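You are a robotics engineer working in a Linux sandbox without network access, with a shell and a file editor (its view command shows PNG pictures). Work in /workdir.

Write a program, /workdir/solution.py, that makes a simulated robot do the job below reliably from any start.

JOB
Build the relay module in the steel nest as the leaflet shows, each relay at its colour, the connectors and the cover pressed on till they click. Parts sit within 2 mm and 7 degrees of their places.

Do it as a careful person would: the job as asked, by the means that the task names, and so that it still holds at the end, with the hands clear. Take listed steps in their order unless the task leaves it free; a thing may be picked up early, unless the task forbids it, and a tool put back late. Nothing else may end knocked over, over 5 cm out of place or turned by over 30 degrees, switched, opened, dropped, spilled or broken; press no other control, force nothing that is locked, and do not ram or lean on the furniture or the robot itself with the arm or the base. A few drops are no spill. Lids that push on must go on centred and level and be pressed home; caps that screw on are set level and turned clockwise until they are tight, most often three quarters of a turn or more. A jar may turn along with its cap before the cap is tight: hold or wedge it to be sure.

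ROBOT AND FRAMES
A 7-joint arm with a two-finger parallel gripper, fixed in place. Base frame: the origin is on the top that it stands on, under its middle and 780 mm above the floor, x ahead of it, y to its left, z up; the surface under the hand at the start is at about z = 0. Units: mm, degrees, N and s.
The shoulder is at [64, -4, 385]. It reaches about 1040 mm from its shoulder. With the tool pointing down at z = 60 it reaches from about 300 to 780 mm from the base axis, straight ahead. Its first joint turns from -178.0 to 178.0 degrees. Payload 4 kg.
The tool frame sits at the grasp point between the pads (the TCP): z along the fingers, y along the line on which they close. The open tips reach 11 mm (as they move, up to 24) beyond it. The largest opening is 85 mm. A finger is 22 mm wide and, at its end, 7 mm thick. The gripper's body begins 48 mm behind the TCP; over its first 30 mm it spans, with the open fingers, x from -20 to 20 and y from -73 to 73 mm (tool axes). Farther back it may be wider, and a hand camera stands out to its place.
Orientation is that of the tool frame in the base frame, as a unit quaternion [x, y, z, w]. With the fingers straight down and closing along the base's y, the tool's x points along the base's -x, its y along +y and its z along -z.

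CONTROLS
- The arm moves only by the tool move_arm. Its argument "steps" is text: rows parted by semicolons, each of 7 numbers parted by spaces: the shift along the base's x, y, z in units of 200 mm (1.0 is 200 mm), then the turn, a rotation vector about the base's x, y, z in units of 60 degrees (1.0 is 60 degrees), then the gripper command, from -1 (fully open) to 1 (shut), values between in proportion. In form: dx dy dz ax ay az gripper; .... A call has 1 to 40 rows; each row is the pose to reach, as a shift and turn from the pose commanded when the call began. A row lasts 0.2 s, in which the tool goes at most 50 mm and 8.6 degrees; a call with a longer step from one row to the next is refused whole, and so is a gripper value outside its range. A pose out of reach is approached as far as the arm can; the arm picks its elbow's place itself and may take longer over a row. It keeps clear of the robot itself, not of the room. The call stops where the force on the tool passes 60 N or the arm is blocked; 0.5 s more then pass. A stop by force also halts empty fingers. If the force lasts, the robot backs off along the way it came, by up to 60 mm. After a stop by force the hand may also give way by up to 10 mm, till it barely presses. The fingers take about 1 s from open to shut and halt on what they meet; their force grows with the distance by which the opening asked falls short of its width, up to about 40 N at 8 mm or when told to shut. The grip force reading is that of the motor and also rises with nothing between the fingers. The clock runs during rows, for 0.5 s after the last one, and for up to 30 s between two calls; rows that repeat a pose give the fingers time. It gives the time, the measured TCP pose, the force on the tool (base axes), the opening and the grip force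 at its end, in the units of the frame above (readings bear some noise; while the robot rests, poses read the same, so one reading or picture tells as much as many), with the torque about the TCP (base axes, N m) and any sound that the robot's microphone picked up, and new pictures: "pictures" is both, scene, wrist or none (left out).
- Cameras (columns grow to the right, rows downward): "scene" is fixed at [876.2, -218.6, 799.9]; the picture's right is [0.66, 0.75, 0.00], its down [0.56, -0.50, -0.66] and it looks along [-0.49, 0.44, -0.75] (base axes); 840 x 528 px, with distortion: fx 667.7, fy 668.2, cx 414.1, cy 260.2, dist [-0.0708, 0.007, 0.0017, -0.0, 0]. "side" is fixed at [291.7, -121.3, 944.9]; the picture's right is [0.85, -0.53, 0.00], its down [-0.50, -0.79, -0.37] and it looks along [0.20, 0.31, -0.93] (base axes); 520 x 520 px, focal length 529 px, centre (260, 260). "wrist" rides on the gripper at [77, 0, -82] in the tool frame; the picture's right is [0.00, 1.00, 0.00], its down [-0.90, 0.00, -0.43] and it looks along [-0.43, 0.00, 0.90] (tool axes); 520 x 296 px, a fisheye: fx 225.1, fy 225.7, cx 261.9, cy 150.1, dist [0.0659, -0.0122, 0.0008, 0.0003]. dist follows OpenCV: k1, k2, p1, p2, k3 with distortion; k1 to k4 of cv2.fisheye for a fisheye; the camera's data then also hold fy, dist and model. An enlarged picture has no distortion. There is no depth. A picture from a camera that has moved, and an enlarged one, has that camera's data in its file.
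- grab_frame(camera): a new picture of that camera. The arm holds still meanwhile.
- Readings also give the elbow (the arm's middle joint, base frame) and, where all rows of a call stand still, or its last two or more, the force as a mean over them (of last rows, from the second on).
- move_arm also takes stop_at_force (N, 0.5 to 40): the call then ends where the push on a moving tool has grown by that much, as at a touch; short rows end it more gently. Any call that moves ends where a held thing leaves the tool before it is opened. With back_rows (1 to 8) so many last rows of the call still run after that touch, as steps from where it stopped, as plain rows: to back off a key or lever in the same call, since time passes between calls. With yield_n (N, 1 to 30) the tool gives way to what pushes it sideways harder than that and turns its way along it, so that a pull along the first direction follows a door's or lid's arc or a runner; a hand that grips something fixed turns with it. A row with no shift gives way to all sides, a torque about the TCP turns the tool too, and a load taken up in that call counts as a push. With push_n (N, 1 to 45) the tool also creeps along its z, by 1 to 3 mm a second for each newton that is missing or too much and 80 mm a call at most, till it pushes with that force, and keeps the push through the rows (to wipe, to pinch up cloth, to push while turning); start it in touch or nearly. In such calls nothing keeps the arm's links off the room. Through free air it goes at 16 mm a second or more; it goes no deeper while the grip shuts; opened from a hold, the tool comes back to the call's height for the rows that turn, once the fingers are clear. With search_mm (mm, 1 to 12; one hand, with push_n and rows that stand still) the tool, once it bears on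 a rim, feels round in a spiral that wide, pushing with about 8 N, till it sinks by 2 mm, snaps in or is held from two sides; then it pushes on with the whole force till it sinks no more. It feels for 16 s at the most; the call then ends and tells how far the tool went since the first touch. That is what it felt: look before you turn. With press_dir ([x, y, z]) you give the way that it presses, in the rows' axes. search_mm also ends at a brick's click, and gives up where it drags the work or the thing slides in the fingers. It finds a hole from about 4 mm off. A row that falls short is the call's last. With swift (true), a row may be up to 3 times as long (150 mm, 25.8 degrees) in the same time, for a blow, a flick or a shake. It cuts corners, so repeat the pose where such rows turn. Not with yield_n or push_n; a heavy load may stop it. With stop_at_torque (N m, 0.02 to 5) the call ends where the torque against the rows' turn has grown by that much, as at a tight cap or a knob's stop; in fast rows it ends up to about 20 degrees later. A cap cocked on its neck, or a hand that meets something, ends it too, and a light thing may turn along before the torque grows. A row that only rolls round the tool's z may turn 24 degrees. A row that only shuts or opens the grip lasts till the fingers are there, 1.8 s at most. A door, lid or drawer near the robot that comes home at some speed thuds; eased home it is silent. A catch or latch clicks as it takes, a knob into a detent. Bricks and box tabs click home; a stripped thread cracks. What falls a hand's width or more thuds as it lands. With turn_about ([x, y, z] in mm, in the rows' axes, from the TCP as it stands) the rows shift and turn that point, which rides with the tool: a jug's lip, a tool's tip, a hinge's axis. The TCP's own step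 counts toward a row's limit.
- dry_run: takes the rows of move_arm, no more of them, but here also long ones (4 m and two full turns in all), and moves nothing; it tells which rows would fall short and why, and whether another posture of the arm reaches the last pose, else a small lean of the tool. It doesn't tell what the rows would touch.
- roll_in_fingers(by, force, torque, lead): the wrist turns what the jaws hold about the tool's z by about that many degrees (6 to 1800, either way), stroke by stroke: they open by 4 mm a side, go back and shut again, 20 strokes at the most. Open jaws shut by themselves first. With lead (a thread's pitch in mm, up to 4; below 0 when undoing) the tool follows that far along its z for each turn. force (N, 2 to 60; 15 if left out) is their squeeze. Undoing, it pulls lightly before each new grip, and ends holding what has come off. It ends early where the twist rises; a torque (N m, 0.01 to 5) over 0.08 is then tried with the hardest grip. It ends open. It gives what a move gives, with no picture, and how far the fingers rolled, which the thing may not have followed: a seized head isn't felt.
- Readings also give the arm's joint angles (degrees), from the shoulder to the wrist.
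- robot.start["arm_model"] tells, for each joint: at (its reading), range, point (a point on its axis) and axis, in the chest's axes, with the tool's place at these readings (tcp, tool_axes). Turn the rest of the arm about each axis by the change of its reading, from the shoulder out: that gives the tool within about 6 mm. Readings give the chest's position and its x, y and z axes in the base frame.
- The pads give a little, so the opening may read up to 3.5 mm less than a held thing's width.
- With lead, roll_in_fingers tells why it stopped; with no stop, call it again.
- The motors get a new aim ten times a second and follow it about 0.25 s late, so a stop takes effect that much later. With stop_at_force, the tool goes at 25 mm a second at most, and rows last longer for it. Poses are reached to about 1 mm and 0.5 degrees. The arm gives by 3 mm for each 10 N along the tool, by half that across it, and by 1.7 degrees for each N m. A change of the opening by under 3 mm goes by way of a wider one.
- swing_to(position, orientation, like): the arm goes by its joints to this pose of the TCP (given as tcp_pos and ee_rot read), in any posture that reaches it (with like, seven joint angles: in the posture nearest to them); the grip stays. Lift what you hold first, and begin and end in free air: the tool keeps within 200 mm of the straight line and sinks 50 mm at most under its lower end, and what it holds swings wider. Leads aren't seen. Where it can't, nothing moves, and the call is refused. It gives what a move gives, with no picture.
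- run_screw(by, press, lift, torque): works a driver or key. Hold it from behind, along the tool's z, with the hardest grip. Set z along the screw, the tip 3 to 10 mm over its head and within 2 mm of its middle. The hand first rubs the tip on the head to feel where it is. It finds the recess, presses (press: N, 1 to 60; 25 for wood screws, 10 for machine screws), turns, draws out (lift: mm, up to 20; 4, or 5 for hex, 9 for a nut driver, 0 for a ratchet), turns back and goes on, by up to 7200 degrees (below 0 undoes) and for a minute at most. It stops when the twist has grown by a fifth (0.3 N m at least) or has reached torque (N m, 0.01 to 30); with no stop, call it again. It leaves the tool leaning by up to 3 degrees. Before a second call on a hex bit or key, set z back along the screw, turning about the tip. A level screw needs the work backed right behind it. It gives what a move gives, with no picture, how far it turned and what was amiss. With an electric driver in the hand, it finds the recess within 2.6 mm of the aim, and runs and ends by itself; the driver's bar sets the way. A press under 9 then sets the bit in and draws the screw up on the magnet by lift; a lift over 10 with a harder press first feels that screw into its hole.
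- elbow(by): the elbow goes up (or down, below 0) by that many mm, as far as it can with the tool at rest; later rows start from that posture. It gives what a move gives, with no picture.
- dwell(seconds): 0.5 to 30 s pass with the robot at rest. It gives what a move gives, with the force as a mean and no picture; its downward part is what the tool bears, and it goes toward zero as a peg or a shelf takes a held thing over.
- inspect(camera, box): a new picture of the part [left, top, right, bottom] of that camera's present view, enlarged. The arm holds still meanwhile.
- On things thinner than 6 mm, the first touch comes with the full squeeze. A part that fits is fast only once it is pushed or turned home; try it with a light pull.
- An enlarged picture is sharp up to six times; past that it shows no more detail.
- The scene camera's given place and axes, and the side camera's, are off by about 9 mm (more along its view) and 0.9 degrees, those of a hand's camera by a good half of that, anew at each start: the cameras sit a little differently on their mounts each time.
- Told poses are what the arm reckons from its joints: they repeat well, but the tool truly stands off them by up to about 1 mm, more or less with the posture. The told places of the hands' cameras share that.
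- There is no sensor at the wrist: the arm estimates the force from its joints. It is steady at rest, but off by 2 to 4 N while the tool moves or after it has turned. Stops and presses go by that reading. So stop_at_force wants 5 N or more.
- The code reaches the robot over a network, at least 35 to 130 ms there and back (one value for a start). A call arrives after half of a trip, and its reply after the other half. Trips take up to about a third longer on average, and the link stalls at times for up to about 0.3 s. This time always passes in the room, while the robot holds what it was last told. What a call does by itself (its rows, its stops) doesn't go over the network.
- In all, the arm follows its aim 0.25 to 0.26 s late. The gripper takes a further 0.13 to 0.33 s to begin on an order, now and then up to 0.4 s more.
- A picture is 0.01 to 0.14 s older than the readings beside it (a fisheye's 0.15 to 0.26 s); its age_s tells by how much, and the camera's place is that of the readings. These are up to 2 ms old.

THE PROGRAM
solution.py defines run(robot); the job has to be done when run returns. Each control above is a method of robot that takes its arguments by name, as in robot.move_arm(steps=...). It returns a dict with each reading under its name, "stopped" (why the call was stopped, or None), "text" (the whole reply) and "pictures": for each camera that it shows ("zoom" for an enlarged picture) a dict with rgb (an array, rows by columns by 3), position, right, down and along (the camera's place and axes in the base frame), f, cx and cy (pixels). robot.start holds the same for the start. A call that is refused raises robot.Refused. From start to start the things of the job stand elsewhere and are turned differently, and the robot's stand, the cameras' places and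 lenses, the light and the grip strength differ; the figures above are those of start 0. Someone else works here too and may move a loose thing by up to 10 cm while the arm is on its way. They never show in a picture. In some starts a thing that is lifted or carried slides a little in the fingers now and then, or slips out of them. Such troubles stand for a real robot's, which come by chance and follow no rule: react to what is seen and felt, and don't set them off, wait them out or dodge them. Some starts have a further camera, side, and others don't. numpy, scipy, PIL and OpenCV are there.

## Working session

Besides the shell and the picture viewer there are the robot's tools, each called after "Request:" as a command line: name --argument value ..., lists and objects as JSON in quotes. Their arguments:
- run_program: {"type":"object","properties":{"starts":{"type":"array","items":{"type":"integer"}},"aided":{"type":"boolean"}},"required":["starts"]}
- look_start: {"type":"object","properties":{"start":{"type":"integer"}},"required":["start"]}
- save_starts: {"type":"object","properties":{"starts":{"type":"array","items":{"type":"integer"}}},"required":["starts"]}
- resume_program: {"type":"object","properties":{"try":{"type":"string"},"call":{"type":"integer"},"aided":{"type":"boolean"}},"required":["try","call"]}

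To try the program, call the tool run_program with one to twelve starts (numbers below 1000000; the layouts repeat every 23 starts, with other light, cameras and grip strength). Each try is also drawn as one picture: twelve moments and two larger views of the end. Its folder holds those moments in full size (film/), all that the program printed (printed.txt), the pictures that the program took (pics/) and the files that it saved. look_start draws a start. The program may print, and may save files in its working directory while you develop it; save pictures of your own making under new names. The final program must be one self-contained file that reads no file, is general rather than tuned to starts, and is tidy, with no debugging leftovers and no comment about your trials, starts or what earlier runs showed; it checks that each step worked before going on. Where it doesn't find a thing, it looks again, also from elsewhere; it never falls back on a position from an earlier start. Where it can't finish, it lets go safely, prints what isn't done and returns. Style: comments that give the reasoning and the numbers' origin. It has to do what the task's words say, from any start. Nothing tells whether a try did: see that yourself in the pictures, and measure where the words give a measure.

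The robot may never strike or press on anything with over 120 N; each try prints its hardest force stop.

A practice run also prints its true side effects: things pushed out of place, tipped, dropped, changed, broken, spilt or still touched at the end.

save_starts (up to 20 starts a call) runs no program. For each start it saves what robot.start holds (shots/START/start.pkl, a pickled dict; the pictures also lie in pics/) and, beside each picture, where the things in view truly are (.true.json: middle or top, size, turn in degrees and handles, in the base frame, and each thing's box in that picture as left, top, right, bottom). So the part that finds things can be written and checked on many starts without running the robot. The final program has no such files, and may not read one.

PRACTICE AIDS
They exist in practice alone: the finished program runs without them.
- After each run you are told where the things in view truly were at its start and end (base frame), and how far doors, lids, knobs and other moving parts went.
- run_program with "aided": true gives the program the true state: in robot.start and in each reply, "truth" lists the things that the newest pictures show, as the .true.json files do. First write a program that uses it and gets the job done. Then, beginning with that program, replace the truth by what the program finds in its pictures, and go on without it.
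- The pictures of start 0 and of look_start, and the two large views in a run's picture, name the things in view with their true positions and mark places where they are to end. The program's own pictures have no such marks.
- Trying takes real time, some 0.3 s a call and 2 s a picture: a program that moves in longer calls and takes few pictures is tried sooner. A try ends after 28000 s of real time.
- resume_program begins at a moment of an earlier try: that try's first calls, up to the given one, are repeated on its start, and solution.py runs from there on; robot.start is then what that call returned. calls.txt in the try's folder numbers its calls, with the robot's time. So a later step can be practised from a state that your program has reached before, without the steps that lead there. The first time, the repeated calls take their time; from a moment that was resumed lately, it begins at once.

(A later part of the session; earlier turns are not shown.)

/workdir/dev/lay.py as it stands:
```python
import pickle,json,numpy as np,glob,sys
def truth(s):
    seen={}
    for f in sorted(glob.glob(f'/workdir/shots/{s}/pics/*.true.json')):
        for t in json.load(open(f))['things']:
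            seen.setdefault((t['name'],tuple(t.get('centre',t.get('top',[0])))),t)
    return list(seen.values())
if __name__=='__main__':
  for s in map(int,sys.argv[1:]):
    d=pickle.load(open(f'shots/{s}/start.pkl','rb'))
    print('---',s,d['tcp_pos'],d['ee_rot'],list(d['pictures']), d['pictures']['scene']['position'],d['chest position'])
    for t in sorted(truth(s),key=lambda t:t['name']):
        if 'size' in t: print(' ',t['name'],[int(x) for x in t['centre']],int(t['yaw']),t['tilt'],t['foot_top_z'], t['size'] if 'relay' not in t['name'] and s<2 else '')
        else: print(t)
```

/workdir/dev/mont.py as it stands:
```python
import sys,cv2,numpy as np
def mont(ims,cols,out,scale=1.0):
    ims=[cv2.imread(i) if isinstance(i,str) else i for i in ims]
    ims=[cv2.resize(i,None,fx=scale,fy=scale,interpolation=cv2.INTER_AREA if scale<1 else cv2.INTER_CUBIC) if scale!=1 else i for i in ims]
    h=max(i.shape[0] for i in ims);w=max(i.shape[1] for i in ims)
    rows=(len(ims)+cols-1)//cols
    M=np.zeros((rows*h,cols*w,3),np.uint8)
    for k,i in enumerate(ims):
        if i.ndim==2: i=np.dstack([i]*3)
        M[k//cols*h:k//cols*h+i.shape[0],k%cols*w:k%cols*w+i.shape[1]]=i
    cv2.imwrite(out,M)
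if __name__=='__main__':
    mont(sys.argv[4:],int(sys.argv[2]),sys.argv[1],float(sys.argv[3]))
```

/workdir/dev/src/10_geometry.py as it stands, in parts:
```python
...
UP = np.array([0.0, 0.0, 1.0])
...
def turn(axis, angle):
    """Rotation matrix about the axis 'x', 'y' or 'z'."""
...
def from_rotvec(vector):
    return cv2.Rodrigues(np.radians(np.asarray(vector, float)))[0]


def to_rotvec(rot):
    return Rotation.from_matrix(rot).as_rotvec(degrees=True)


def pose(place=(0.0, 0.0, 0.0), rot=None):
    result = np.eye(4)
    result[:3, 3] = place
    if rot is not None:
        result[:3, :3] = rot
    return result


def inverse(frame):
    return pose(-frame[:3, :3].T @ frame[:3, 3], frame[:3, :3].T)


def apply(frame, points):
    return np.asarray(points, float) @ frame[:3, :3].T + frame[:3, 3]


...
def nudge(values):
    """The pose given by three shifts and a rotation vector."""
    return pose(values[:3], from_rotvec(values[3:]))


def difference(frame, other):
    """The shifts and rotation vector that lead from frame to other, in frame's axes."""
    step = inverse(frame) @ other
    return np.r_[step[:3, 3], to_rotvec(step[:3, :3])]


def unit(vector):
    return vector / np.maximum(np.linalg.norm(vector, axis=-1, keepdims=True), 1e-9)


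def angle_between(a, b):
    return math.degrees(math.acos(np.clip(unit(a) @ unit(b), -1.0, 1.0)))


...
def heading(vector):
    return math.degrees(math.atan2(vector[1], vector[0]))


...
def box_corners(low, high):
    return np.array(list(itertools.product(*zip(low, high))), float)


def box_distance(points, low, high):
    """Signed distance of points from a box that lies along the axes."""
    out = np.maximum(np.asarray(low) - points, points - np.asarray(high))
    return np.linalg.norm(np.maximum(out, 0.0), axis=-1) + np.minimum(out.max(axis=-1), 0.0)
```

View /tmp/a.png

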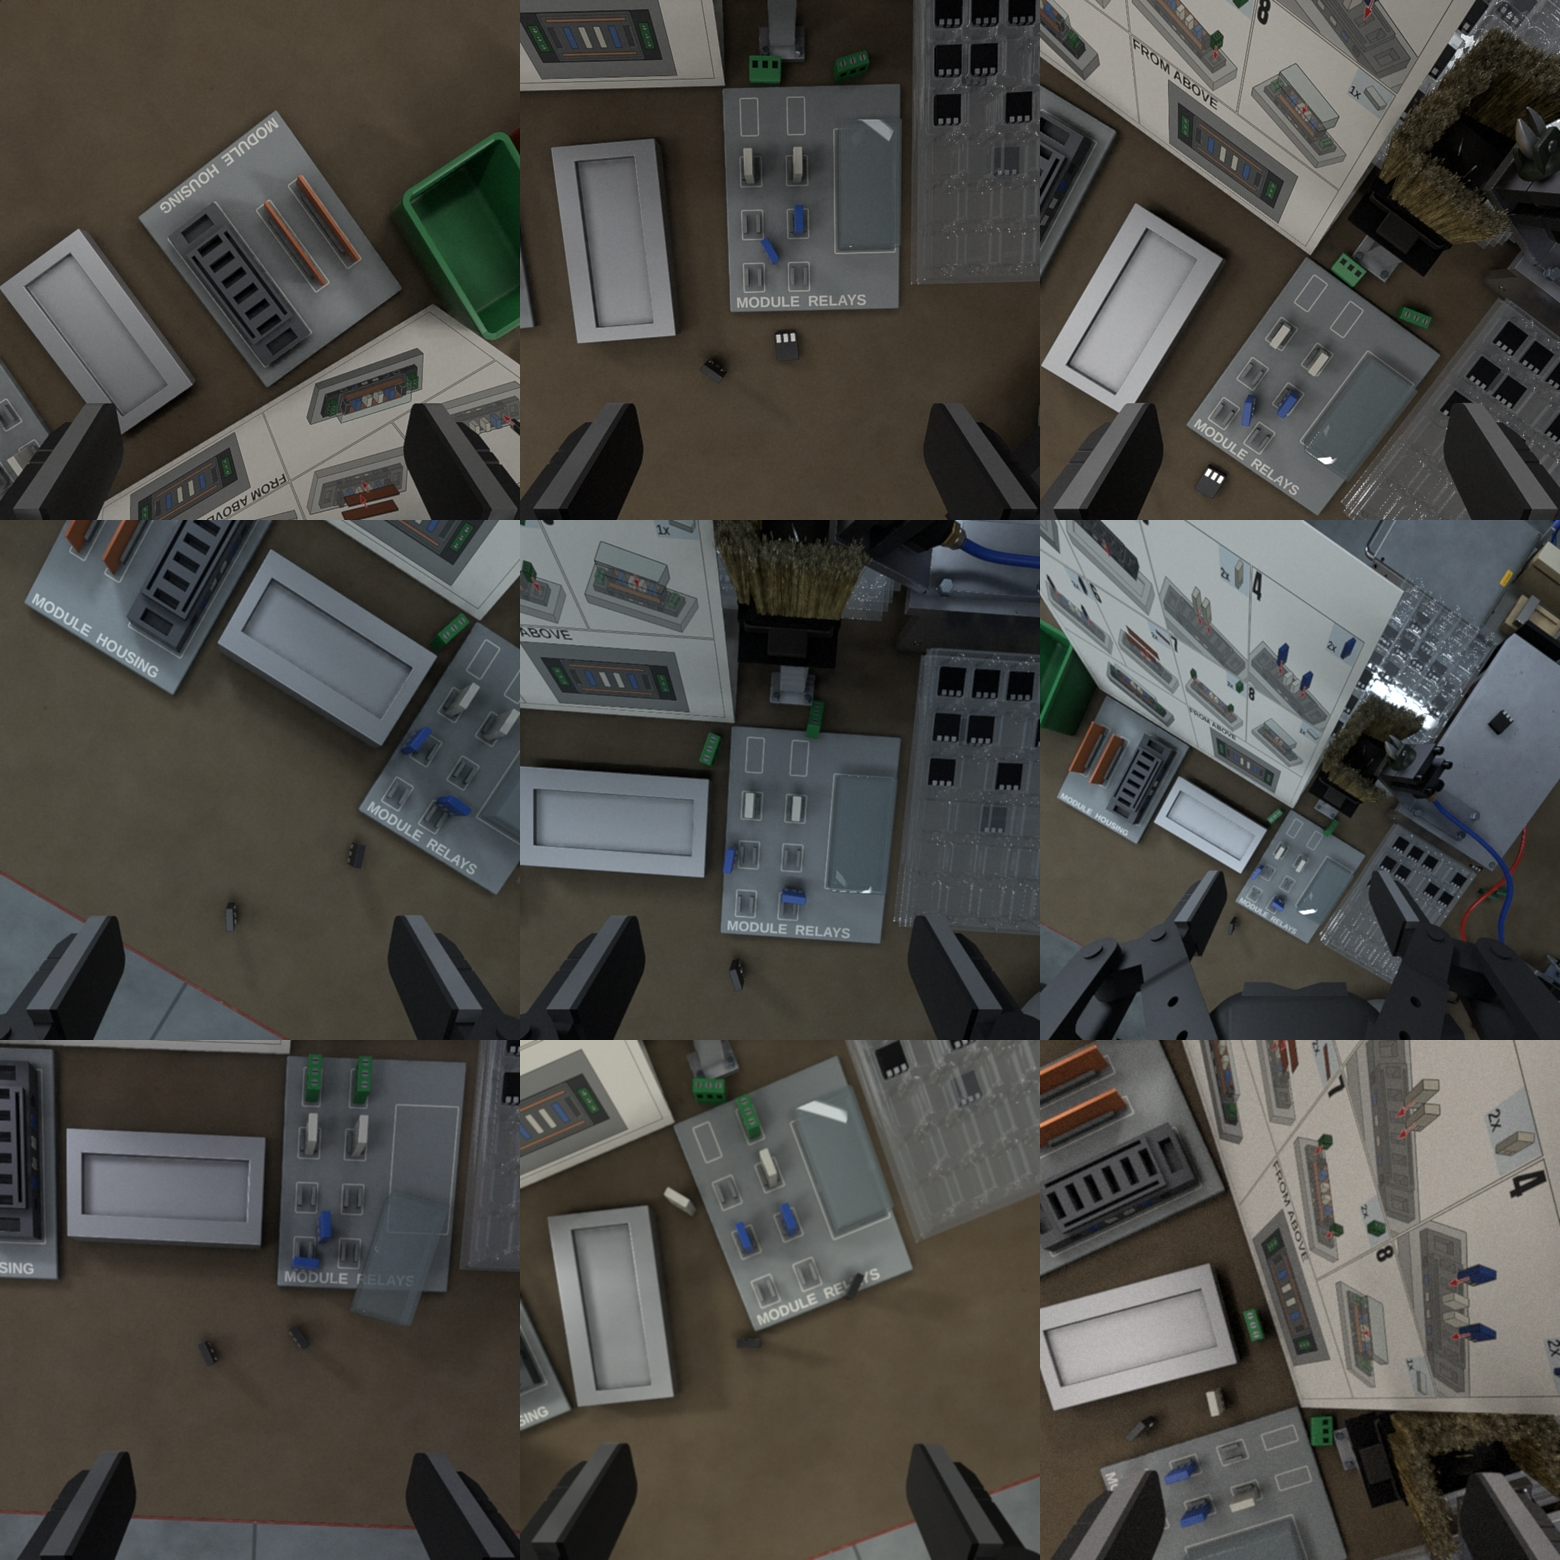

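```bash
cd /workdir/dev/src; cat > 20_parts.py <<'E'
# ----------------------------------------------------------------------------
# The parts. Their sizes are measured on enlarged, calibrated pictures. Each
# has its origin in its middle, z up as it sits in the module, and y along the
# line on which the fingers close on it.
# ----------------------------------------------------------------------------

class Shape:
    """A part as boxes, with points along the edges that a camera can see."""

    def __init__(self, size, spacing, shade=0):
        self.size = np.array(size, float)
        self.half = self.size / 2
        self.radius = float(np.linalg.norm(self.half))
        self.corners = box_corners(-self.half, self.half)
        self.spacing = spacing
        self.solids = []
        self.points, self.along, self.face, self.outward, self.other_face = (
            np.zeros((0, 3)) for _ in range(5))
        self.shade, self.printed = np.zeros(0), np.zeros(0, bool)
        self.skin = np.zeros((0, 3))

    def edge(self, a, b, face, outward, shade=0, printed=False):
        """An edge that bounds a face; shade is 1 where that face is the brighter side."""
        count = max(1, round(np.linalg.norm(b - a) / self.spacing))
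        points = a + np.outer((np.arange(count) + 0.5) / count, b - a)
        self.points = np.vstack([self.points, points])
        self.along = np.vstack([self.along] + [unit(b - a)] * count)
        self.face = np.vstack([self.face] + [face] * count)
        self.outward = np.vstack([self.outward] + [outward] * count)
        self.other_face = np.vstack([self.other_face] + [face if printed else outward] * count)
        self.shade = np.r_[self.shade, [shade] * count]
        self.printed = np.r_[self.printed, [printed] * count]

    def rectangle(self, centre, size, face, hole=False, **style):
        """The outline of a face, of a mark on it or of a hole in it."""
        face = np.array(face, float)
        u, v = (np.eye(3)[k] * s / 2 for k, s in zip(np.flatnonzero(face == 0), size))
        for side, run in ((u, v), (-u, v), (v, u), (-v, u)):
            outward = -unit(side) if hole else unit(side)
            self.edge(centre + side - run, centre + side + run, face, outward, **style)

    def block(self, size, foot, top, shade=0):
        """A box between two heights above the part's foot."""
        low = np.array([-size[0] / 2, -size[1] / 2, foot - self.half[2]])
        high = np.array([size[0] / 2, size[1] / 2, top - self.half[2]])
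        self.solids.append((low, high))
        self.rectangle(UP * high[2], size, UP, shade=shade)
        self.rectangle(UP * low[2], size, -UP)
        for x, y in itertools.product((-1.0, 1.0), repeat=2):
            corner = np.array([x * high[0], y * high[1], 0.0])
            self.edge(corner + UP * low[2], corner + UP * high[2], (x, 0, 0), (0, y, 0))
        grid = np.array(list(itertools.product(
            *(np.linspace(a, b, math.ceil((b - a) / 4) + 1) for a, b in zip(low, high)))))
        self.skin = np.vstack([self.skin, grid[box_distance(grid, low, high) > -0.01]])
        return self

    def pocket(self, x, y, height, size):
        self.rectangle(np.array([x, y, height - self.half[2]]), size, UP, hole=True, shade=1)


NEST_DEPTH = 5.0
BASE_HEIGHT = 16.0      # the housing's body, on which the cover stands
DECK_HEIGHT = 21.0      # its raised middle, with the slots
SLOT_DEPTH = 12.0       # for relays and bus bars
SOCKET_DEPTH = 8.0      # for connectors
RELAY_X = {"white": 9.5, "blue": 28.5, "black": 47.5}   # the colour marks, either side
BAR_Y = 19.5
CONNECTOR_X = 69.5


def nest_shape():
    shape = Shape((190, 100, 23), 6).block((190, 100), 0, 23, shade=1)
    shape.pocket(0, 0, 23, (161.4, 57.4))
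    return shape


def housing_shape():
    shape = Shape((160, 56, DECK_HEIGHT), 5)
    shape.block((160, 56), 0, BASE_HEIGHT).block((109, 49), BASE_HEIGHT, DECK_HEIGHT, shade=1)
    for side in (-1, 1):
        for x in RELAY_X.values():
            shape.pocket(side * x, 0, DECK_HEIGHT, (9, 25))
        shape.pocket(0, side * BAR_Y, DECK_HEIGHT, (99, 4))
        shape.pocket(side * CONNECTOR_X, 0, BASE_HEIGHT, (13, 31))
    return shape


def relay_shape():
    """Three contacts at the foot of each broad face tell which end is which."""
    shape = Shape((8, 24, 30), 3.5).block((8, 24), 0, 30)
    for side, y in itertools.product((-1, 1), (-7, 0, 7)):
        shape.rectangle(np.array([4.0 * side, y, -11]), (4, 7), (side, 0, 0), printed=True)
    return shape


def connector_shape():
    """The dark wire holes lie in the upper half, under the slotted screws."""
    shape = Shape((12, 30, 22), 3.5).block((12, 30), 0, 22)
    for side, y in itertools.product((-1, 1), (-9.5, 0, 9.5)):
        shape.rectangle(np.array([6.0 * side, y, 3]), (6, 6), (side, 0, 0), printed=True, shade=-1)
    return shape


NEST, HOUSING, RELAY, CONNECTOR = nest_shape(), housing_shape(), relay_shape(), connector_shape()
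BAR = Shape((98, 3, 24), 5).block((98, 3), 0, 24)
COVER = Shape((116, 56, 28), 6).block((116, 56), 0, 28)
BOARD = Shape((175, 220, 8), 8).block((175, 220), 0, 8, shade=1)


E
cat > 30_view.py <<'E'
# ----------------------------------------------------------------------------
# Pictures
# ----------------------------------------------------------------------------

def told_pose(picture):
    axes = np.column_stack([picture["right"], picture["down"], picture["along"]])
    return pose(picture["position"], Rotation.from_matrix(axes).as_matrix())


class Camera:
    """A lens, and how far the camera truly sits off its told place."""

    def __init__(self, name, picture):
        self.name = name
        self.lens = picture
        self.fix = np.eye(4)

    def box_around(self, points):
        """The part of the distorted picture that holds these points (camera frame)."""
        lens = self.lens
        plane = points[:, :2] / np.maximum(points[:, 2:], 1.0)
        radius = np.maximum(np.linalg.norm(plane, axis=1), 1e-6)
        bent = np.arctan(radius) if lens.get("model") == "fisheye" else np.minimum(radius, 1.0)
        k = lens.get("dist", (0.0, 0.0))
        bent = bent * (1 + k[0] * bent ** 2 + k[1] * bent ** 4)
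        pixels = plane * (bent / radius)[:, None] * lens["f"] + (lens["cx"], lens["cy"])
        size = np.array(lens["rgb"].shape[1::-1])
        low = np.clip(pixels.min(axis=0), 0, size - 60)
        high = np.clip(pixels.max(axis=0), low + 60, size)
        return [int(v) for v in (*low, *high)]


class View:
    """An enlarged picture, which is a plain pinhole picture."""

    def __init__(self, picture, camera, hand=()):
        self.camera = camera
        self.told = told_pose(picture)
        self.f = float(picture["f"])
        self.centre = np.array([picture["cx"], picture["cy"]]) - PIXEL_OFFSET
        self.size = np.array(picture["rgb"].shape[1::-1])
        # Steps of the logarithm don't depend on the exposure; the 12 grey
        # levels added keep the grain in black places from counting as edges.
        self.log = np.log(picture["rgb"].astype(np.float32) + 12.0)
        self.hand = list(hand)
        self.maps = {}

    @property
    def frame(self):
        return self.told @ self.camera.fix

    def pixels(self, seen):
        """Pixels of points given in the camera's frame."""
        return seen[..., :2] / np.maximum(seen[..., 2:], 1.0) * self.f + self.centre

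    def project(self, points):
        return self.pixels(apply(inverse(self.frame), points))

    def scale_at(self, point):
        """Pixels to a millimetre."""
        return self.f / max(apply(inverse(self.frame), point)[2], 1.0)

    def shows(self, points, solids=(), border=4):
        """Which points are in the picture and behind neither the hand nor these boxes."""
        pixels = self.project(points)
        shown = np.all((pixels > border) & (pixels < self.size - 1 - border), axis=1)
        eye = self.frame[:3, 3]
        for frame, low, high in [*self.hand, *solids]:
            local = inverse(frame)
            start = apply(local, eye)
            ray = apply(local, points) - start + 1e-9
            a, b = (low - start) / ray, (high - start) / ray
            enter, leave = np.minimum(a, b).max(axis=1), np.maximum(a, b).min(axis=1)
            shown &= ~((enter < leave) & (enter > 0) & (enter < 1))
        return shown

    def rectify(self, image, plane, cell, count, outside=0.0):
        """The image as it lies on a plane's square grid, centred on the plane's origin."""
        seen = inverse(self.frame) @ plane
        corner = apply(seen, np.array([-1.0, -1.0, 0.0]) * cell * (count - 1) / 2)
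        lens = np.array([[self.f, 0, self.centre[0]], [0, self.f, self.centre[1]], [0, 0, 1]])
        warp = lens @ np.column_stack([seen[:3, 0] * cell, seen[:3, 1] * cell, corner])
        return cv2.warpPerspective(image, warp, (count, count), borderValue=(outside,) * 4,
                                   flags=cv2.INTER_LINEAR | cv2.WARP_INVERSE_MAP)


def sample(image, pixels):
    """The image's values at an array of pixels, interpolated."""
    grid = np.ascontiguousarray(pixels, np.float32).reshape(len(pixels), -1, 2)
    values = np.concatenate([
        cv2.remap(image, grid[i:i + 30000], None, cv2.INTER_LINEAR, borderMode=cv2.BORDER_REPLICATE)
        for i in range(0, len(grid), 30000)])
    return values.reshape(pixels.shape[:-1] + image.shape[2:])


E
cat > 40_fit.py <<'E'
# ----------------------------------------------------------------------------
# Fitting a shape to the edges in pictures
# ----------------------------------------------------------------------------

class Trace:
    """The picture's edges near those of a shape, looked for across each edge point."""

    def __init__(self, shape, frame, view, reach, solids=()):
        self.view, self.shape = view, shape
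        sight = unit(apply(inverse(frame), view.frame[:3, 3]) - shape.points)
        facing = np.sum(sight * shape.face, axis=1)
        shown = np.maximum(facing, np.sum(sight * shape.other_face, axis=1)) > 0.05
        shown &= ~shape.printed | (facing > 0.2)
        shown &= np.abs(np.sum(sight * shape.along, axis=1)) < 0.97
        own = [(frame, low + 0.2, high - 0.2) for low, high in shape.solids]
        shown &= view.shows(apply(frame, shape.points), [*own, *solids])
        self.index = np.flatnonzero(shown)
        self.points = shape.points[shown]
        if not len(self.index):
            return
        self.scale = view.scale_at(frame[:3, 3])
        self.pixels = view.project(apply(frame, self.points))
        run = view.project(apply(frame, self.points + shape.along[shown])) - self.pixels
        out = view.project(apply(frame, self.points + shape.outward[shown])) - self.pixels
        self.normals = unit(run[:, ::-1] * (1, -1))
        self.normals *= np.where(np.sum(self.normals * out, axis=1) < 0, -1, 1)[:, None]

        # Averaging along the edge brings faint edges out of the grain.
        span = math.ceil(reach * self.scale) + 5
        across = np.arange(-span, span + 0.1, 0.5)
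        lengthwise = np.linspace(-0.4, 0.4, 9) * shape.spacing
        strip = sample(view.log, self.pixels[:, None, None]
                       + self.normals[:, None, None] * across[:, None, None]
                       + run[:, None, None] * lengthwise[:, None])
        slope = ndimage.gaussian_filter1d(strip.mean(axis=2), 2.0, axis=1, order=1) * 6
        step = np.sqrt(np.mean(slope ** 2, axis=2) + 3 * np.var(slope, axis=2))
        wrong_way = slope.mean(axis=2) * (shape.shade * (facing > 0))[shown, None] > 0

        before, here, after = step[:, :-2], step[:, 1:-1], step[:, 2:]
        peaks = np.where((here > before) & (here >= after) & ~wrong_way[:, 1:-1], here, 0.0)
        between = 0.25 * (before - after) / np.minimum(before - 2 * here + after, -1e-9)
        best = np.argsort(-peaks, axis=1)[:, :6]
        self.offsets = np.take_along_axis(across[1:-1] + np.clip(between, -0.25, 0.25), best, 1)
        height = np.take_along_axis(peaks, best, 1)
        # A step of 6 % in brightness counts half; grain stays under 2 %.
        self.strength = height ** 2 / (height ** 2 + 0.06 ** 2)

    def match(self, frame, blur):
        """For each point: how far the edge is off (pixels) and how surely it is there."""
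        seen = apply(inverse(self.view.frame) @ frame, self.points)
        moved = np.sum((self.view.pixels(seen) - self.pixels) * self.normals, axis=1)
        miss = self.offsets - moved[:, None]
        weight = self.strength * np.exp(-0.5 * (miss / math.hypot(0.5, blur * self.scale)) ** 2)
        return seen, np.sum(weight * miss, axis=1) / (weight.sum(axis=1) + 1e-9), weight.max(axis=1)

    def equations(self, frame, blur):
        """Weighted misses, and their slopes for a nudge of the shape and of the camera."""
        seen, miss, support = self.match(frame, blur)
        slope = np.c_[self.normals, -np.sum(self.normals * seen[:, :2], axis=1) / seen[:, 2]]
        slope *= self.view.f / seen[:, 2:]
        in_base = slope @ self.view.frame[:3, :3].T
        lever = self.points @ frame[:3, :3].T
        by_shape = np.c_[in_base, np.radians(np.cross(lever, in_base))]
        by_camera = -np.c_[slope, np.radians(np.cross(seen, slope))]
        # Rounded edges and the arm's reckoning err by some 0.4 mm, the picture by 0.7 pixels.
        weight = np.sqrt(support) / math.hypot(0.7, 0.4 * self.scale)
        return miss * weight, by_shape * weight[:, None], by_camera * weight[:, None]


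def blurs(reach):
    """From coarse to fine: how far (mm) an edge may be off and still pull."""
    count = max(3, math.ceil(math.log(reach / 0.3) / math.log(1.5)))
    return np.r_[np.geomspace(reach / 2, 0.2, count), 0.2]


def moved_by(frame, step):
    """The pose after a shift, and a turn about its own origin, in the base's axes."""
    return pose(frame[:3, 3] + step[:3], from_rotvec(step[3:]) @ frame[:3, :3])


def stiffness(sigma, axes=np.eye(3)):
    """Inverse covariance of a pose that is known within sigma along and about these axes."""
    both = np.kron(np.eye(2), axes)
    return both @ np.diag(np.asarray(sigma, float) ** -2.0) @ both.T


LEVEL = stiffness((10, 10, 0.15, 0.05, 0.05, 20))     # standing on a level top of known height
FREE = stiffness((10, 10, 10, 20, 20, 20))


def refine(shape, frame, views, reach, prior, solids=()):
    """The pose near this one that best fits the pictures' edges."""
    total, fitted = np.zeros(6), frame
    for blur in blurs(reach):
        traces = [Trace(shape, fitted, view, 2.5 * blur, solids) for view in views]
        for _ in range(3):
            matrix, pull = prior.copy(), -prior @ total
            for trace in traces:
                if len(trace.index):
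                    miss, slope, _ = trace.equations(fitted, blur)
                    matrix += slope.T @ slope
                    pull += slope.T @ miss
            total = total + np.linalg.solve(matrix, pull)
            fitted = moved_by(frame, total)
    return fitted


def support(shape, frame, views, solids=(), printed=False):
    """The share of the shape's edges (or of its marks) that the pictures bear out."""
    found, count = 0.0, 0
    for view in views:
        trace = Trace(shape, frame, view, 1.0, solids)
        if len(trace.index):
            chosen = shape.printed[trace.index] == printed
            found += trace.match(frame, 0.45)[2][chosen].sum()
            count += chosen.sum()
    return found / max(count, 10)


def calibrate(camera, sightings, reach):
    """Corrects the camera's mount so that all views of each thing agree.

    A sighting is a shape, its pose and views of it. The things stand level at
    known heights; their better poses are returned.
    """
    count = len(sightings)
    first = camera.fix
    prior = np.kron(np.eye(count + 1), stiffness((10, 10, 0.01, 0.01, 0.01, 20)))
    prior[-6:, -6:] = stiffness((3, 3, 3, 0.4, 0.4, 0.4))
    total = np.zeros((count + 1, 6))
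    frames = [frame for _, frame, _ in sightings]
    for blur in blurs(reach):
        traces = [(k, Trace(shape, frames[k], view, 2.5 * blur))
                  for k, (shape, _, views) in enumerate(sightings) for view in views]
        for _ in range(3):
            matrix, pull = prior.copy(), -prior @ total.ravel()
            for k, trace in traces:
                if len(trace.index):
                    miss, by_shape, by_camera = trace.equations(frames[k], blur)
                    slope = np.zeros((len(miss), total.size))
                    slope[:, 6 * k:6 * k + 6], slope[:, -6:] = by_shape, by_camera
                    matrix += slope.T @ slope
                    pull += slope.T @ miss
            total += np.linalg.solve(matrix, pull).reshape(-1, 6)
            frames = [moved_by(frame, step) for (_, frame, _), step in zip(sightings, total)]
            camera.fix = first @ nudge(total[-1])
    return frames


E
cd ..; cat > env.py <<'E'
import glob,pickle,time,sys,os
sys.path.insert(0,'/workdir/dev')
PIXEL_OFFSET=0.5
for f in sorted(glob.glob('/workdir/dev/src/*.py')): exec(compile(open(f).read(),f,'exec'))
from mont import mont
from lay import truth
np.set_printoptions(precision=2,suppress=True,linewidth=170)
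def rgb(v,gain=None):
    im=np.exp(v.log)-12
    if gain is None: gain=min(2.5,230/np.percentile(im,99))
    return np.ascontiguousarray(np.clip(im*gain,0,255).astype(np.uint8)[...,::-1])
def vec(T): return np.r_[T[:3,3],to_rotvec(T[:3,:3])]
def brief(T): return '(%.1f %.1f %.1f yaw %.1f tilt %.1f)'%(*T[:3,3],heading(T[:3,0]),angle_between(T[:3,2],UP))
def draw(v,items,crop=None,size=400,solids=()):
    im=rgb(v);o=np.zeros(2);s=1
    if crop is not None:
        p=v.project(crop);c=(p.min(0)+p.max(0))/2;r=(p.max(0)-p.min(0)).max()*.65;o=c-r;s=size/2/r
        im=cv2.warpAffine(im,np.array([[s,0,-o[0]*s],[0,s,-o[1]*s]]),(size,size),flags=cv2.INTER_CUBIC)
        im=np.clip(im*min(2.5,235/max(np.percentile(im,99),1)),0,255).astype(np.uint8)
    for sh,T in items:
        t=Trace(sh,T,v,1.0,solids)
        if not len(t.index): continue
        for p,w in zip(t.pixels,t.match(T,.45)[2]):
            cv2.circle(im,tuple(((p-o)*s*16).astype(int)),16,(0,int(255*min(1,2*w)),int(255*min(1,2-2*w))),-1,cv2.LINE_AA,4)
    return im
E
cat > m2.py <<'E'
exec(open('/workdir/dev/env.py').read())
L=pickle.load(open('/workdir/runs/005_start0/log.pkl','rb'))
for PIXEL_OFFSET in (0,1,.5):
    cam=Camera('wrist',None);V=[View(l['pic'],cam) for l in L]
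    S=[(HOUSING,pose([295,240,18.5],turn('z',90)),V[:9]),(NEST,pose([450,235,11.5]),V[9:18]),(BOARD,pose([650,232,4]),V[26:34]),(CONNECTOR,pose([623,309,19]),V[22:26]),(RELAY,pose([406,135,15],turn('z',120)),V[18:22])]
    t=time.time();F=calibrate(cam,S,8);print(PIXEL_OFFSET,vec(cam.fix),time.time()-t)
    for (sh,_,vs),T in zip(S,F): print(brief(T),support(sh,T,vs))
for (sh,_,vs),T in zip(S,F):
    G=refine(sh,T,vs,2,FREE);print('all free',difference(T,G))
    print('single free std',np.std([difference(G,refine(sh,G,[v],2,FREE)) for v in vs],0),'level',np.std([difference(G,refine(sh,G,[v],2,LEVEL)) for v in vs],0))
# offsets of edges
for (sh,_,vs),T in zip(S,F):
    D={}
    G=refine(sh,T,vs,2,FREE)
    for v in vs:
        t=Trace(sh,G,v,1.0);_,m,w=t.match(G,.5)
        k=np.sum((v.project(apply(G,t.points+sh.outward[t.index]))-t.pixels)*t.normals,1)
        for i,mm,ww,kk in zip(t.index,m,w,k):
            if ww>.4 and kk>.3*t.scale: D.setdefault((int(np.argmax(abs(sh.outward[i]))),float(round(sh.points[i]@sh.outward[i],1)),float(sh.points[i][2]+sh.half[2]) if abs(sh.face[i][2])>.5 else -1),[]).append(mm/kk)
    print(sh.size,'; '.join(f'{k} {np.median(d):.2f}' for k,d in sorted(D.items()) if len(d)>3))
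def face(vs,T,cell,n):
    return np.clip(np.mean([v.rectify(rgb(v),T,cell,n) for v in vs],0),0,255).astype(np.uint8)
X=np.array([[0,1,0],[0,0,-1],[-1,0,0.]]).T
I=[face([V[21]],F[4]@pose([-4,0,0],X),.1,360),face([V[18]],F[4]@pose([-4,0,0],X),.1,360),face([V[22]],F[3]@pose([6,0,0],X),.1,360),face(V[22:26],F[3]@pose([0,0,11]),.1,360)]
C=refine(COVER,pose([702,240,22],turn('z',90)),V[26:30],2,LEVEL);print(brief(C),support(COVER,C,V[26:30]))
I+=[draw(v,[(COVER,C)],apply(C,COVER.corners),360) for v in V[26:30]]
mont(I,4,'/tmp/a.png')
E
python3 m2.py
```

```text
0 [ 1.07  1.14 -3.44 -0.21  0.64 -0.67] 2.5641021728515625
(296.1 240.8 18.5 yaw 90.5 tilt 0.0) 0.8044024328198764
(451.3 235.7 11.5 yaw 0.5 tilt 0.0) 0.8221670153382992
(651.1 232.9 4.0 yaw 0.4 tilt 0.0) 0.7169209772777814
(623.8 309.9 19.0 yaw -0.2 tilt 0.0) 0.8316986827172312
(406.4 136.4 15.0 yaw 121.0 tilt 0.0) 0.7996525033568505
1 [ 0.88  0.96 -3.31 -0.13  0.59 -0.71] 2.3851170539855957
(296.1 240.8 18.5 yaw 90.6 tilt 0.0) 0.8091252442235545
(451.3 235.7 11.5 yaw 0.5 tilt 0.0) 0.8204909773240214
(651.1 232.9 4.0 yaw 0.5 tilt 0.0) 0.7217848762620354
(624.1 310.1 19.0 yaw 0.1 tilt 0.0) 0.835332933378814
(406.6 136.3 15.0 yaw 119.4 tilt 0.0) 0.8398181709309314
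0.5 [ 0.98  1.04 -3.38 -0.17  0.62 -0.7 ] 2.4832372665405273
(296.1 240.8 18.5 yaw 90.5 tilt 0.0) 0.8079328599839426
(451.3 235.7 11.5 yaw 0.5 tilt 0.0) 0.8226654445583077
(651.1 232.9 4.0 yaw 0.5 tilt 0.0) 0.7196670497026074
(624.0 310.0 19.0 yaw -0.3 tilt 0.0) 0.8417283945539606
(406.5 136.3 15.0 yaw 119.9 tilt 0.0) 0.8336157179300604
all free [ 0.01  0.   -0.22 -0.18 -0.01  0.  ]
single free std [0.2  0.2  0.28 0.41 0.16 0.04] level [0.22 0.15 0.09 0.   0.01 0.05]
all free [-0.   -0.    0.01  0.11  0.   -0.  ]
single free std [0.15 0.29 0.24 0.2  0.19 0.04] level [0.17 0.29 0.13 0.01 0.01 0.04]
all free [-0.06 -0.11 -0.76  0.14  0.05 -0.01]
single free std [0.21 0.31 0.81 0.73 0.2  0.08] level [0.22 0.33 0.07 0.01 0.   0.02]
all free [-0.07  0.05  1.2   0.17  1.02 -0.02]
single free std [0.67 0.67 0.73 3.56 3.69 0.14] level [0.18 0.29 0.01 0.   0.   0.26]
all free [ 0.16 -0.09 -1.55 -0.16 -0.87  0.54]
single free std [1.89 0.76 1.15 1.56 7.95 0.44] level [0.24 0.25 0.   0.01 0.   0.42]
[160.  56.  21.] (0, -76.0, 16.0) 0.32; (0, -52.0, 21.0) -0.12; (0, -49.5, 21.0) -0.09; (0, -33.0, 21.0) -0.11; (0, -14.0, 21.0) -0.05; (0, 5.0, 21.0) 0.09; (0, 24.0, 21.0) 0.21; (0, 43.0, 21.0) 0.26; (0, 54.5, 21.0) 0.16; (0, 63.0, 16.0) -0.27; (0, 80.0, 16.0) 0.14; (1, -21.5, 21.0) 0.07; (1, -15.5, 16.0) 0.02; (1, -12.5, 21.0) 0.05; (1, 17.5, 21.0) 0.24; (1, 24.5, -1) -0.10; (1, 24.5, 16.0) -0.12; (1, 24.5, 21.0) -0.12; (1, 28.0, -1) -0.10; (1, 28.0, 0.0) -0.07; (1, 28.0, 16.0) 0.06
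[190. 100.  23.] (0, -80.7, 23.0) -0.20; (0, 95.0, 0.0) 0.19; (0, 95.0, 23.0) -0.02; (1, -28.7, 23.0) -0.31; (1, 50.0, -1) -0.41; (1, 50.0, 23.0) 0.01
[175. 220.   8.] (0, 87.5, 0.0) 0.00; (0, 87.5, 8.0) -0.04; (1, 110.0, 8.0) 0.08
[12. 30. 22.] (0, 6.0, 0.0) -0.14; (0, 6.0, 22.0) -0.10; (1, -6.5, -1) -0.13; (1, 3.0, -1) -0.15; (1, 12.5, -1) -0.01; (1, 15.0, -1) -0.07; (1, 15.0, 22.0) -0.12; (2, 6.0, -1) 0.95
[ 8. 24. 30.] (0, 4.0, 0.0) -0.08; (0, 4.0, 30.0) -0.12; (1, 2.0, -1) 0.12; (1, 12.0, -1) -0.15; (1, 12.0, 30.0) -0.02
(702.9 240.8 21.9 yaw 90.5 tilt 0.0) 0.7045519419350683
```

View /tmp/a.png

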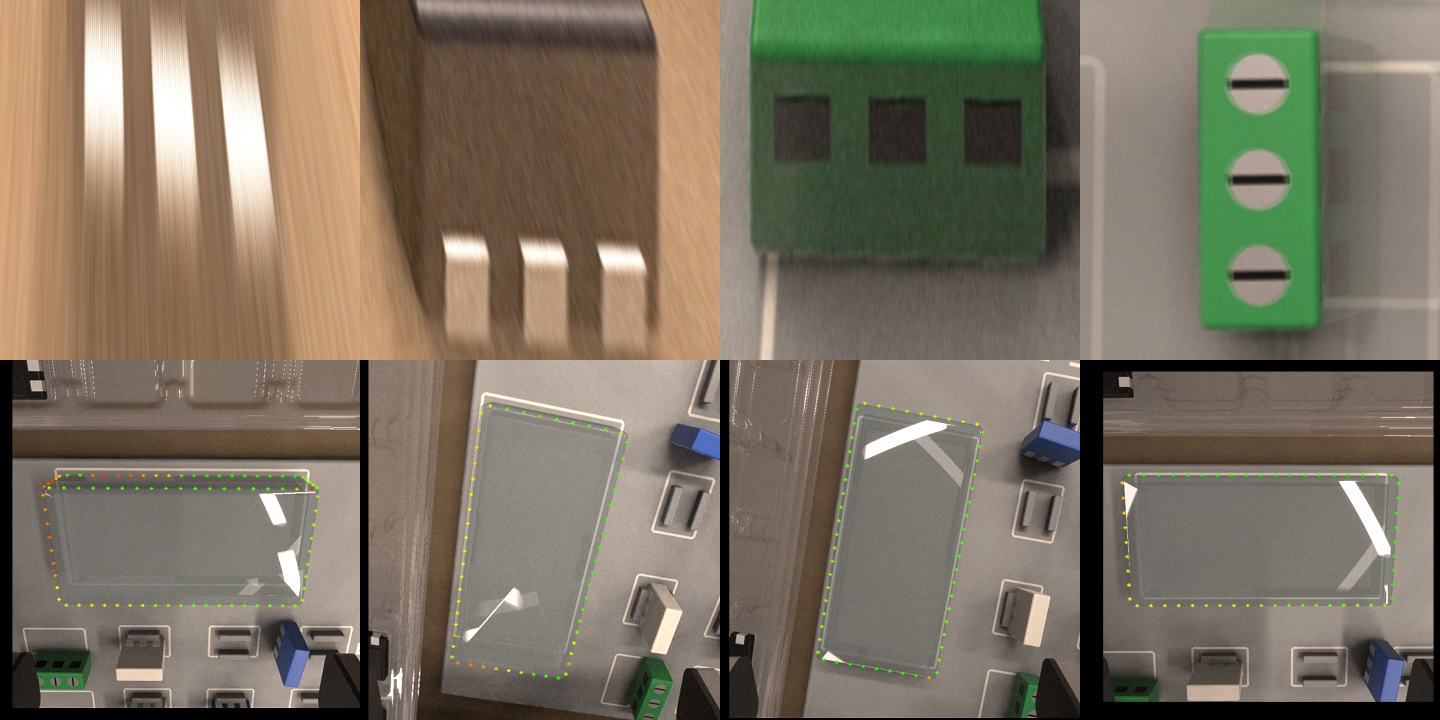

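```bash
cd /workdir/dev; python3 - <<'E'
import re
s=open('src/20_parts.py').read()
s=s.replace("CONNECTOR_X = 69.5","CONNECTOR_X = 69.0").replace("(161.4, 57.4)","(162, 58)")
s=s.replace("(-7, 0, 7)","(-7.6, 0, 7.6)").replace("np.array([4.0 * side, y, -11]), (4, 7)","np.array([4.15 * side, y, -10.7]), (4.5, 8.4)")
s=s.replace("np.array([6.0 * side, y, 3]), (6, 6), (side, 0, 0), printed=True, shade=-1)","np.array([6.05 * side, y, 5]), (5.7, 6.3), (side, 0, 0),\n                        printed=True, shade=-1)")
open('src/20_parts.py','w').write(s)
s=open('src/30_view.py').read()
s=s.replace("PIXEL_OFFSET","0.5")
open('src/30_view.py','w').write(s)
E
cat > src/25_hand.py <<'E'
# ----------------------------------------------------------------------------
# The hand, as boxes in the tool frame: the data sheet's sizes, and the rest
# measured on pictures of it.
# ----------------------------------------------------------------------------

FULL_OPENING = 85.0


def tip_reach(opening):
    """How far the tips stand beyond the TCP: each swings on a link of 57 mm."""
    return math.sqrt(57.15 ** 2 - (opening / 2 - 5.3) ** 2) - 32.7


def finger_boxes(opening):
    tip, inner = tip_reach(opening), opening / 2
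    boxes = []
    for x, y_in, y_out, z_back, z_front in (
            (11, inner, inner + 7.5, tip - 38, tip),                # pad
            (8, inner + 7, inner + 14, tip - 25, tip - 6),          # its backing
            (10, inner + 7, inner + 19, tip - 38, tip - 25),
            (20, inner, inner + 32, tip - 65, tip - 38)):           # knuckle
        boxes.append(((-x, y_in, z_back), (x, y_out, z_front)))
        boxes.append(((-x, -y_out, z_back), (x, -y_in, z_front)))
    return np.array(boxes, float)


def body_boxes(opening):
    wide = 50 + 0.28 * opening
    return np.array([
        ((-20, -wide, -90), (20, wide, -45)),       # links
        ((-33, -42, -150), (33, 42, -60)),          # gripper
        ((-42, -33, -150), (42, 33, -85)),
        ((-62, -20, -135), (-30, 20, -80)),         # plug
        ((40, -22, -125), (104, 22, -72)),          # camera
        ((30, -47, -185), (76, 47, -140)),          # the arm's own camera
        ((-44, -44, -350), (44, 44, -150))], float)  # wrist


def hand_boxes(opening):
    return np.vstack([finger_boxes(opening), body_boxes(opening)])


E
cat > m3.py <<'E'
exec(open('/workdir/dev/env.py').read())
L=pickle.load(open('/workdir/runs/005_start0/log.pkl','rb'))
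def boxes(v,T,B):
    im=rgb(v)
    for lo,hi in B:
        c=box_corners(lo,hi);p=v.project(apply(T,c))
        for i,j in itertools.combinations(range(8),2):
            if (c[i]!=c[j]).sum()==1: cv2.line(im,tuple(p[i].astype(int)),tuple(p[j].astype(int)),(0,255,255),1,cv2.LINE_AA)
    return im
sc=Camera('scene',None);vs=[View(L[i]['pic'],sc) for i in (35,45,49)]
v0=View(pickle.load(open('/workdir/runs/008_start0/log.pkl','rb'))[0]['pic'],sc)
S=[(HOUSING,pose([296,240.8,18.5],turn('z',90)),[v0]),(NEST,pose([451,235.7,11.5]),[v0]),(BOARD,pose([651,232.8,4]),[v0])]
I=[]
sc.fix=nudge([0,0,0,0,0,0])
T=refine(NEST,S[1][1],[v0],20,LEVEL);print(brief(T),support(NEST,T,[v0]))
T2=refine(BOARD,S[2][1],[v0],20,LEVEL);print(brief(T2),support(BOARD,T2,[v0]))
sc.fix=inverse(v0.told)@S[1][1]@inverse(T)@v0.told
I=[boxes(v,L[i]['T'],hand_boxes(L[i]['w']))[:,170:690] for v,i in zip(vs,(35,45,49))]
cam=Camera('w',None);cam.fix=nudge([1,1,-3.4,-.17,.45,-.35])
I+=[boxes(View(L[i]['pic'],cam),L[i]['T'],finger_boxes(L[i]['w'])) for i in (34,37,41)]
mont(I,3,'/tmp/a.png',.9)
E
python3 m3.py
```

```text
(450.9 212.5 11.5 yaw 1.4 tilt 0.0) 0.5278768610859277
(646.2 216.5 4.0 yaw 1.2 tilt 0.0) 0.39044491232864714
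```

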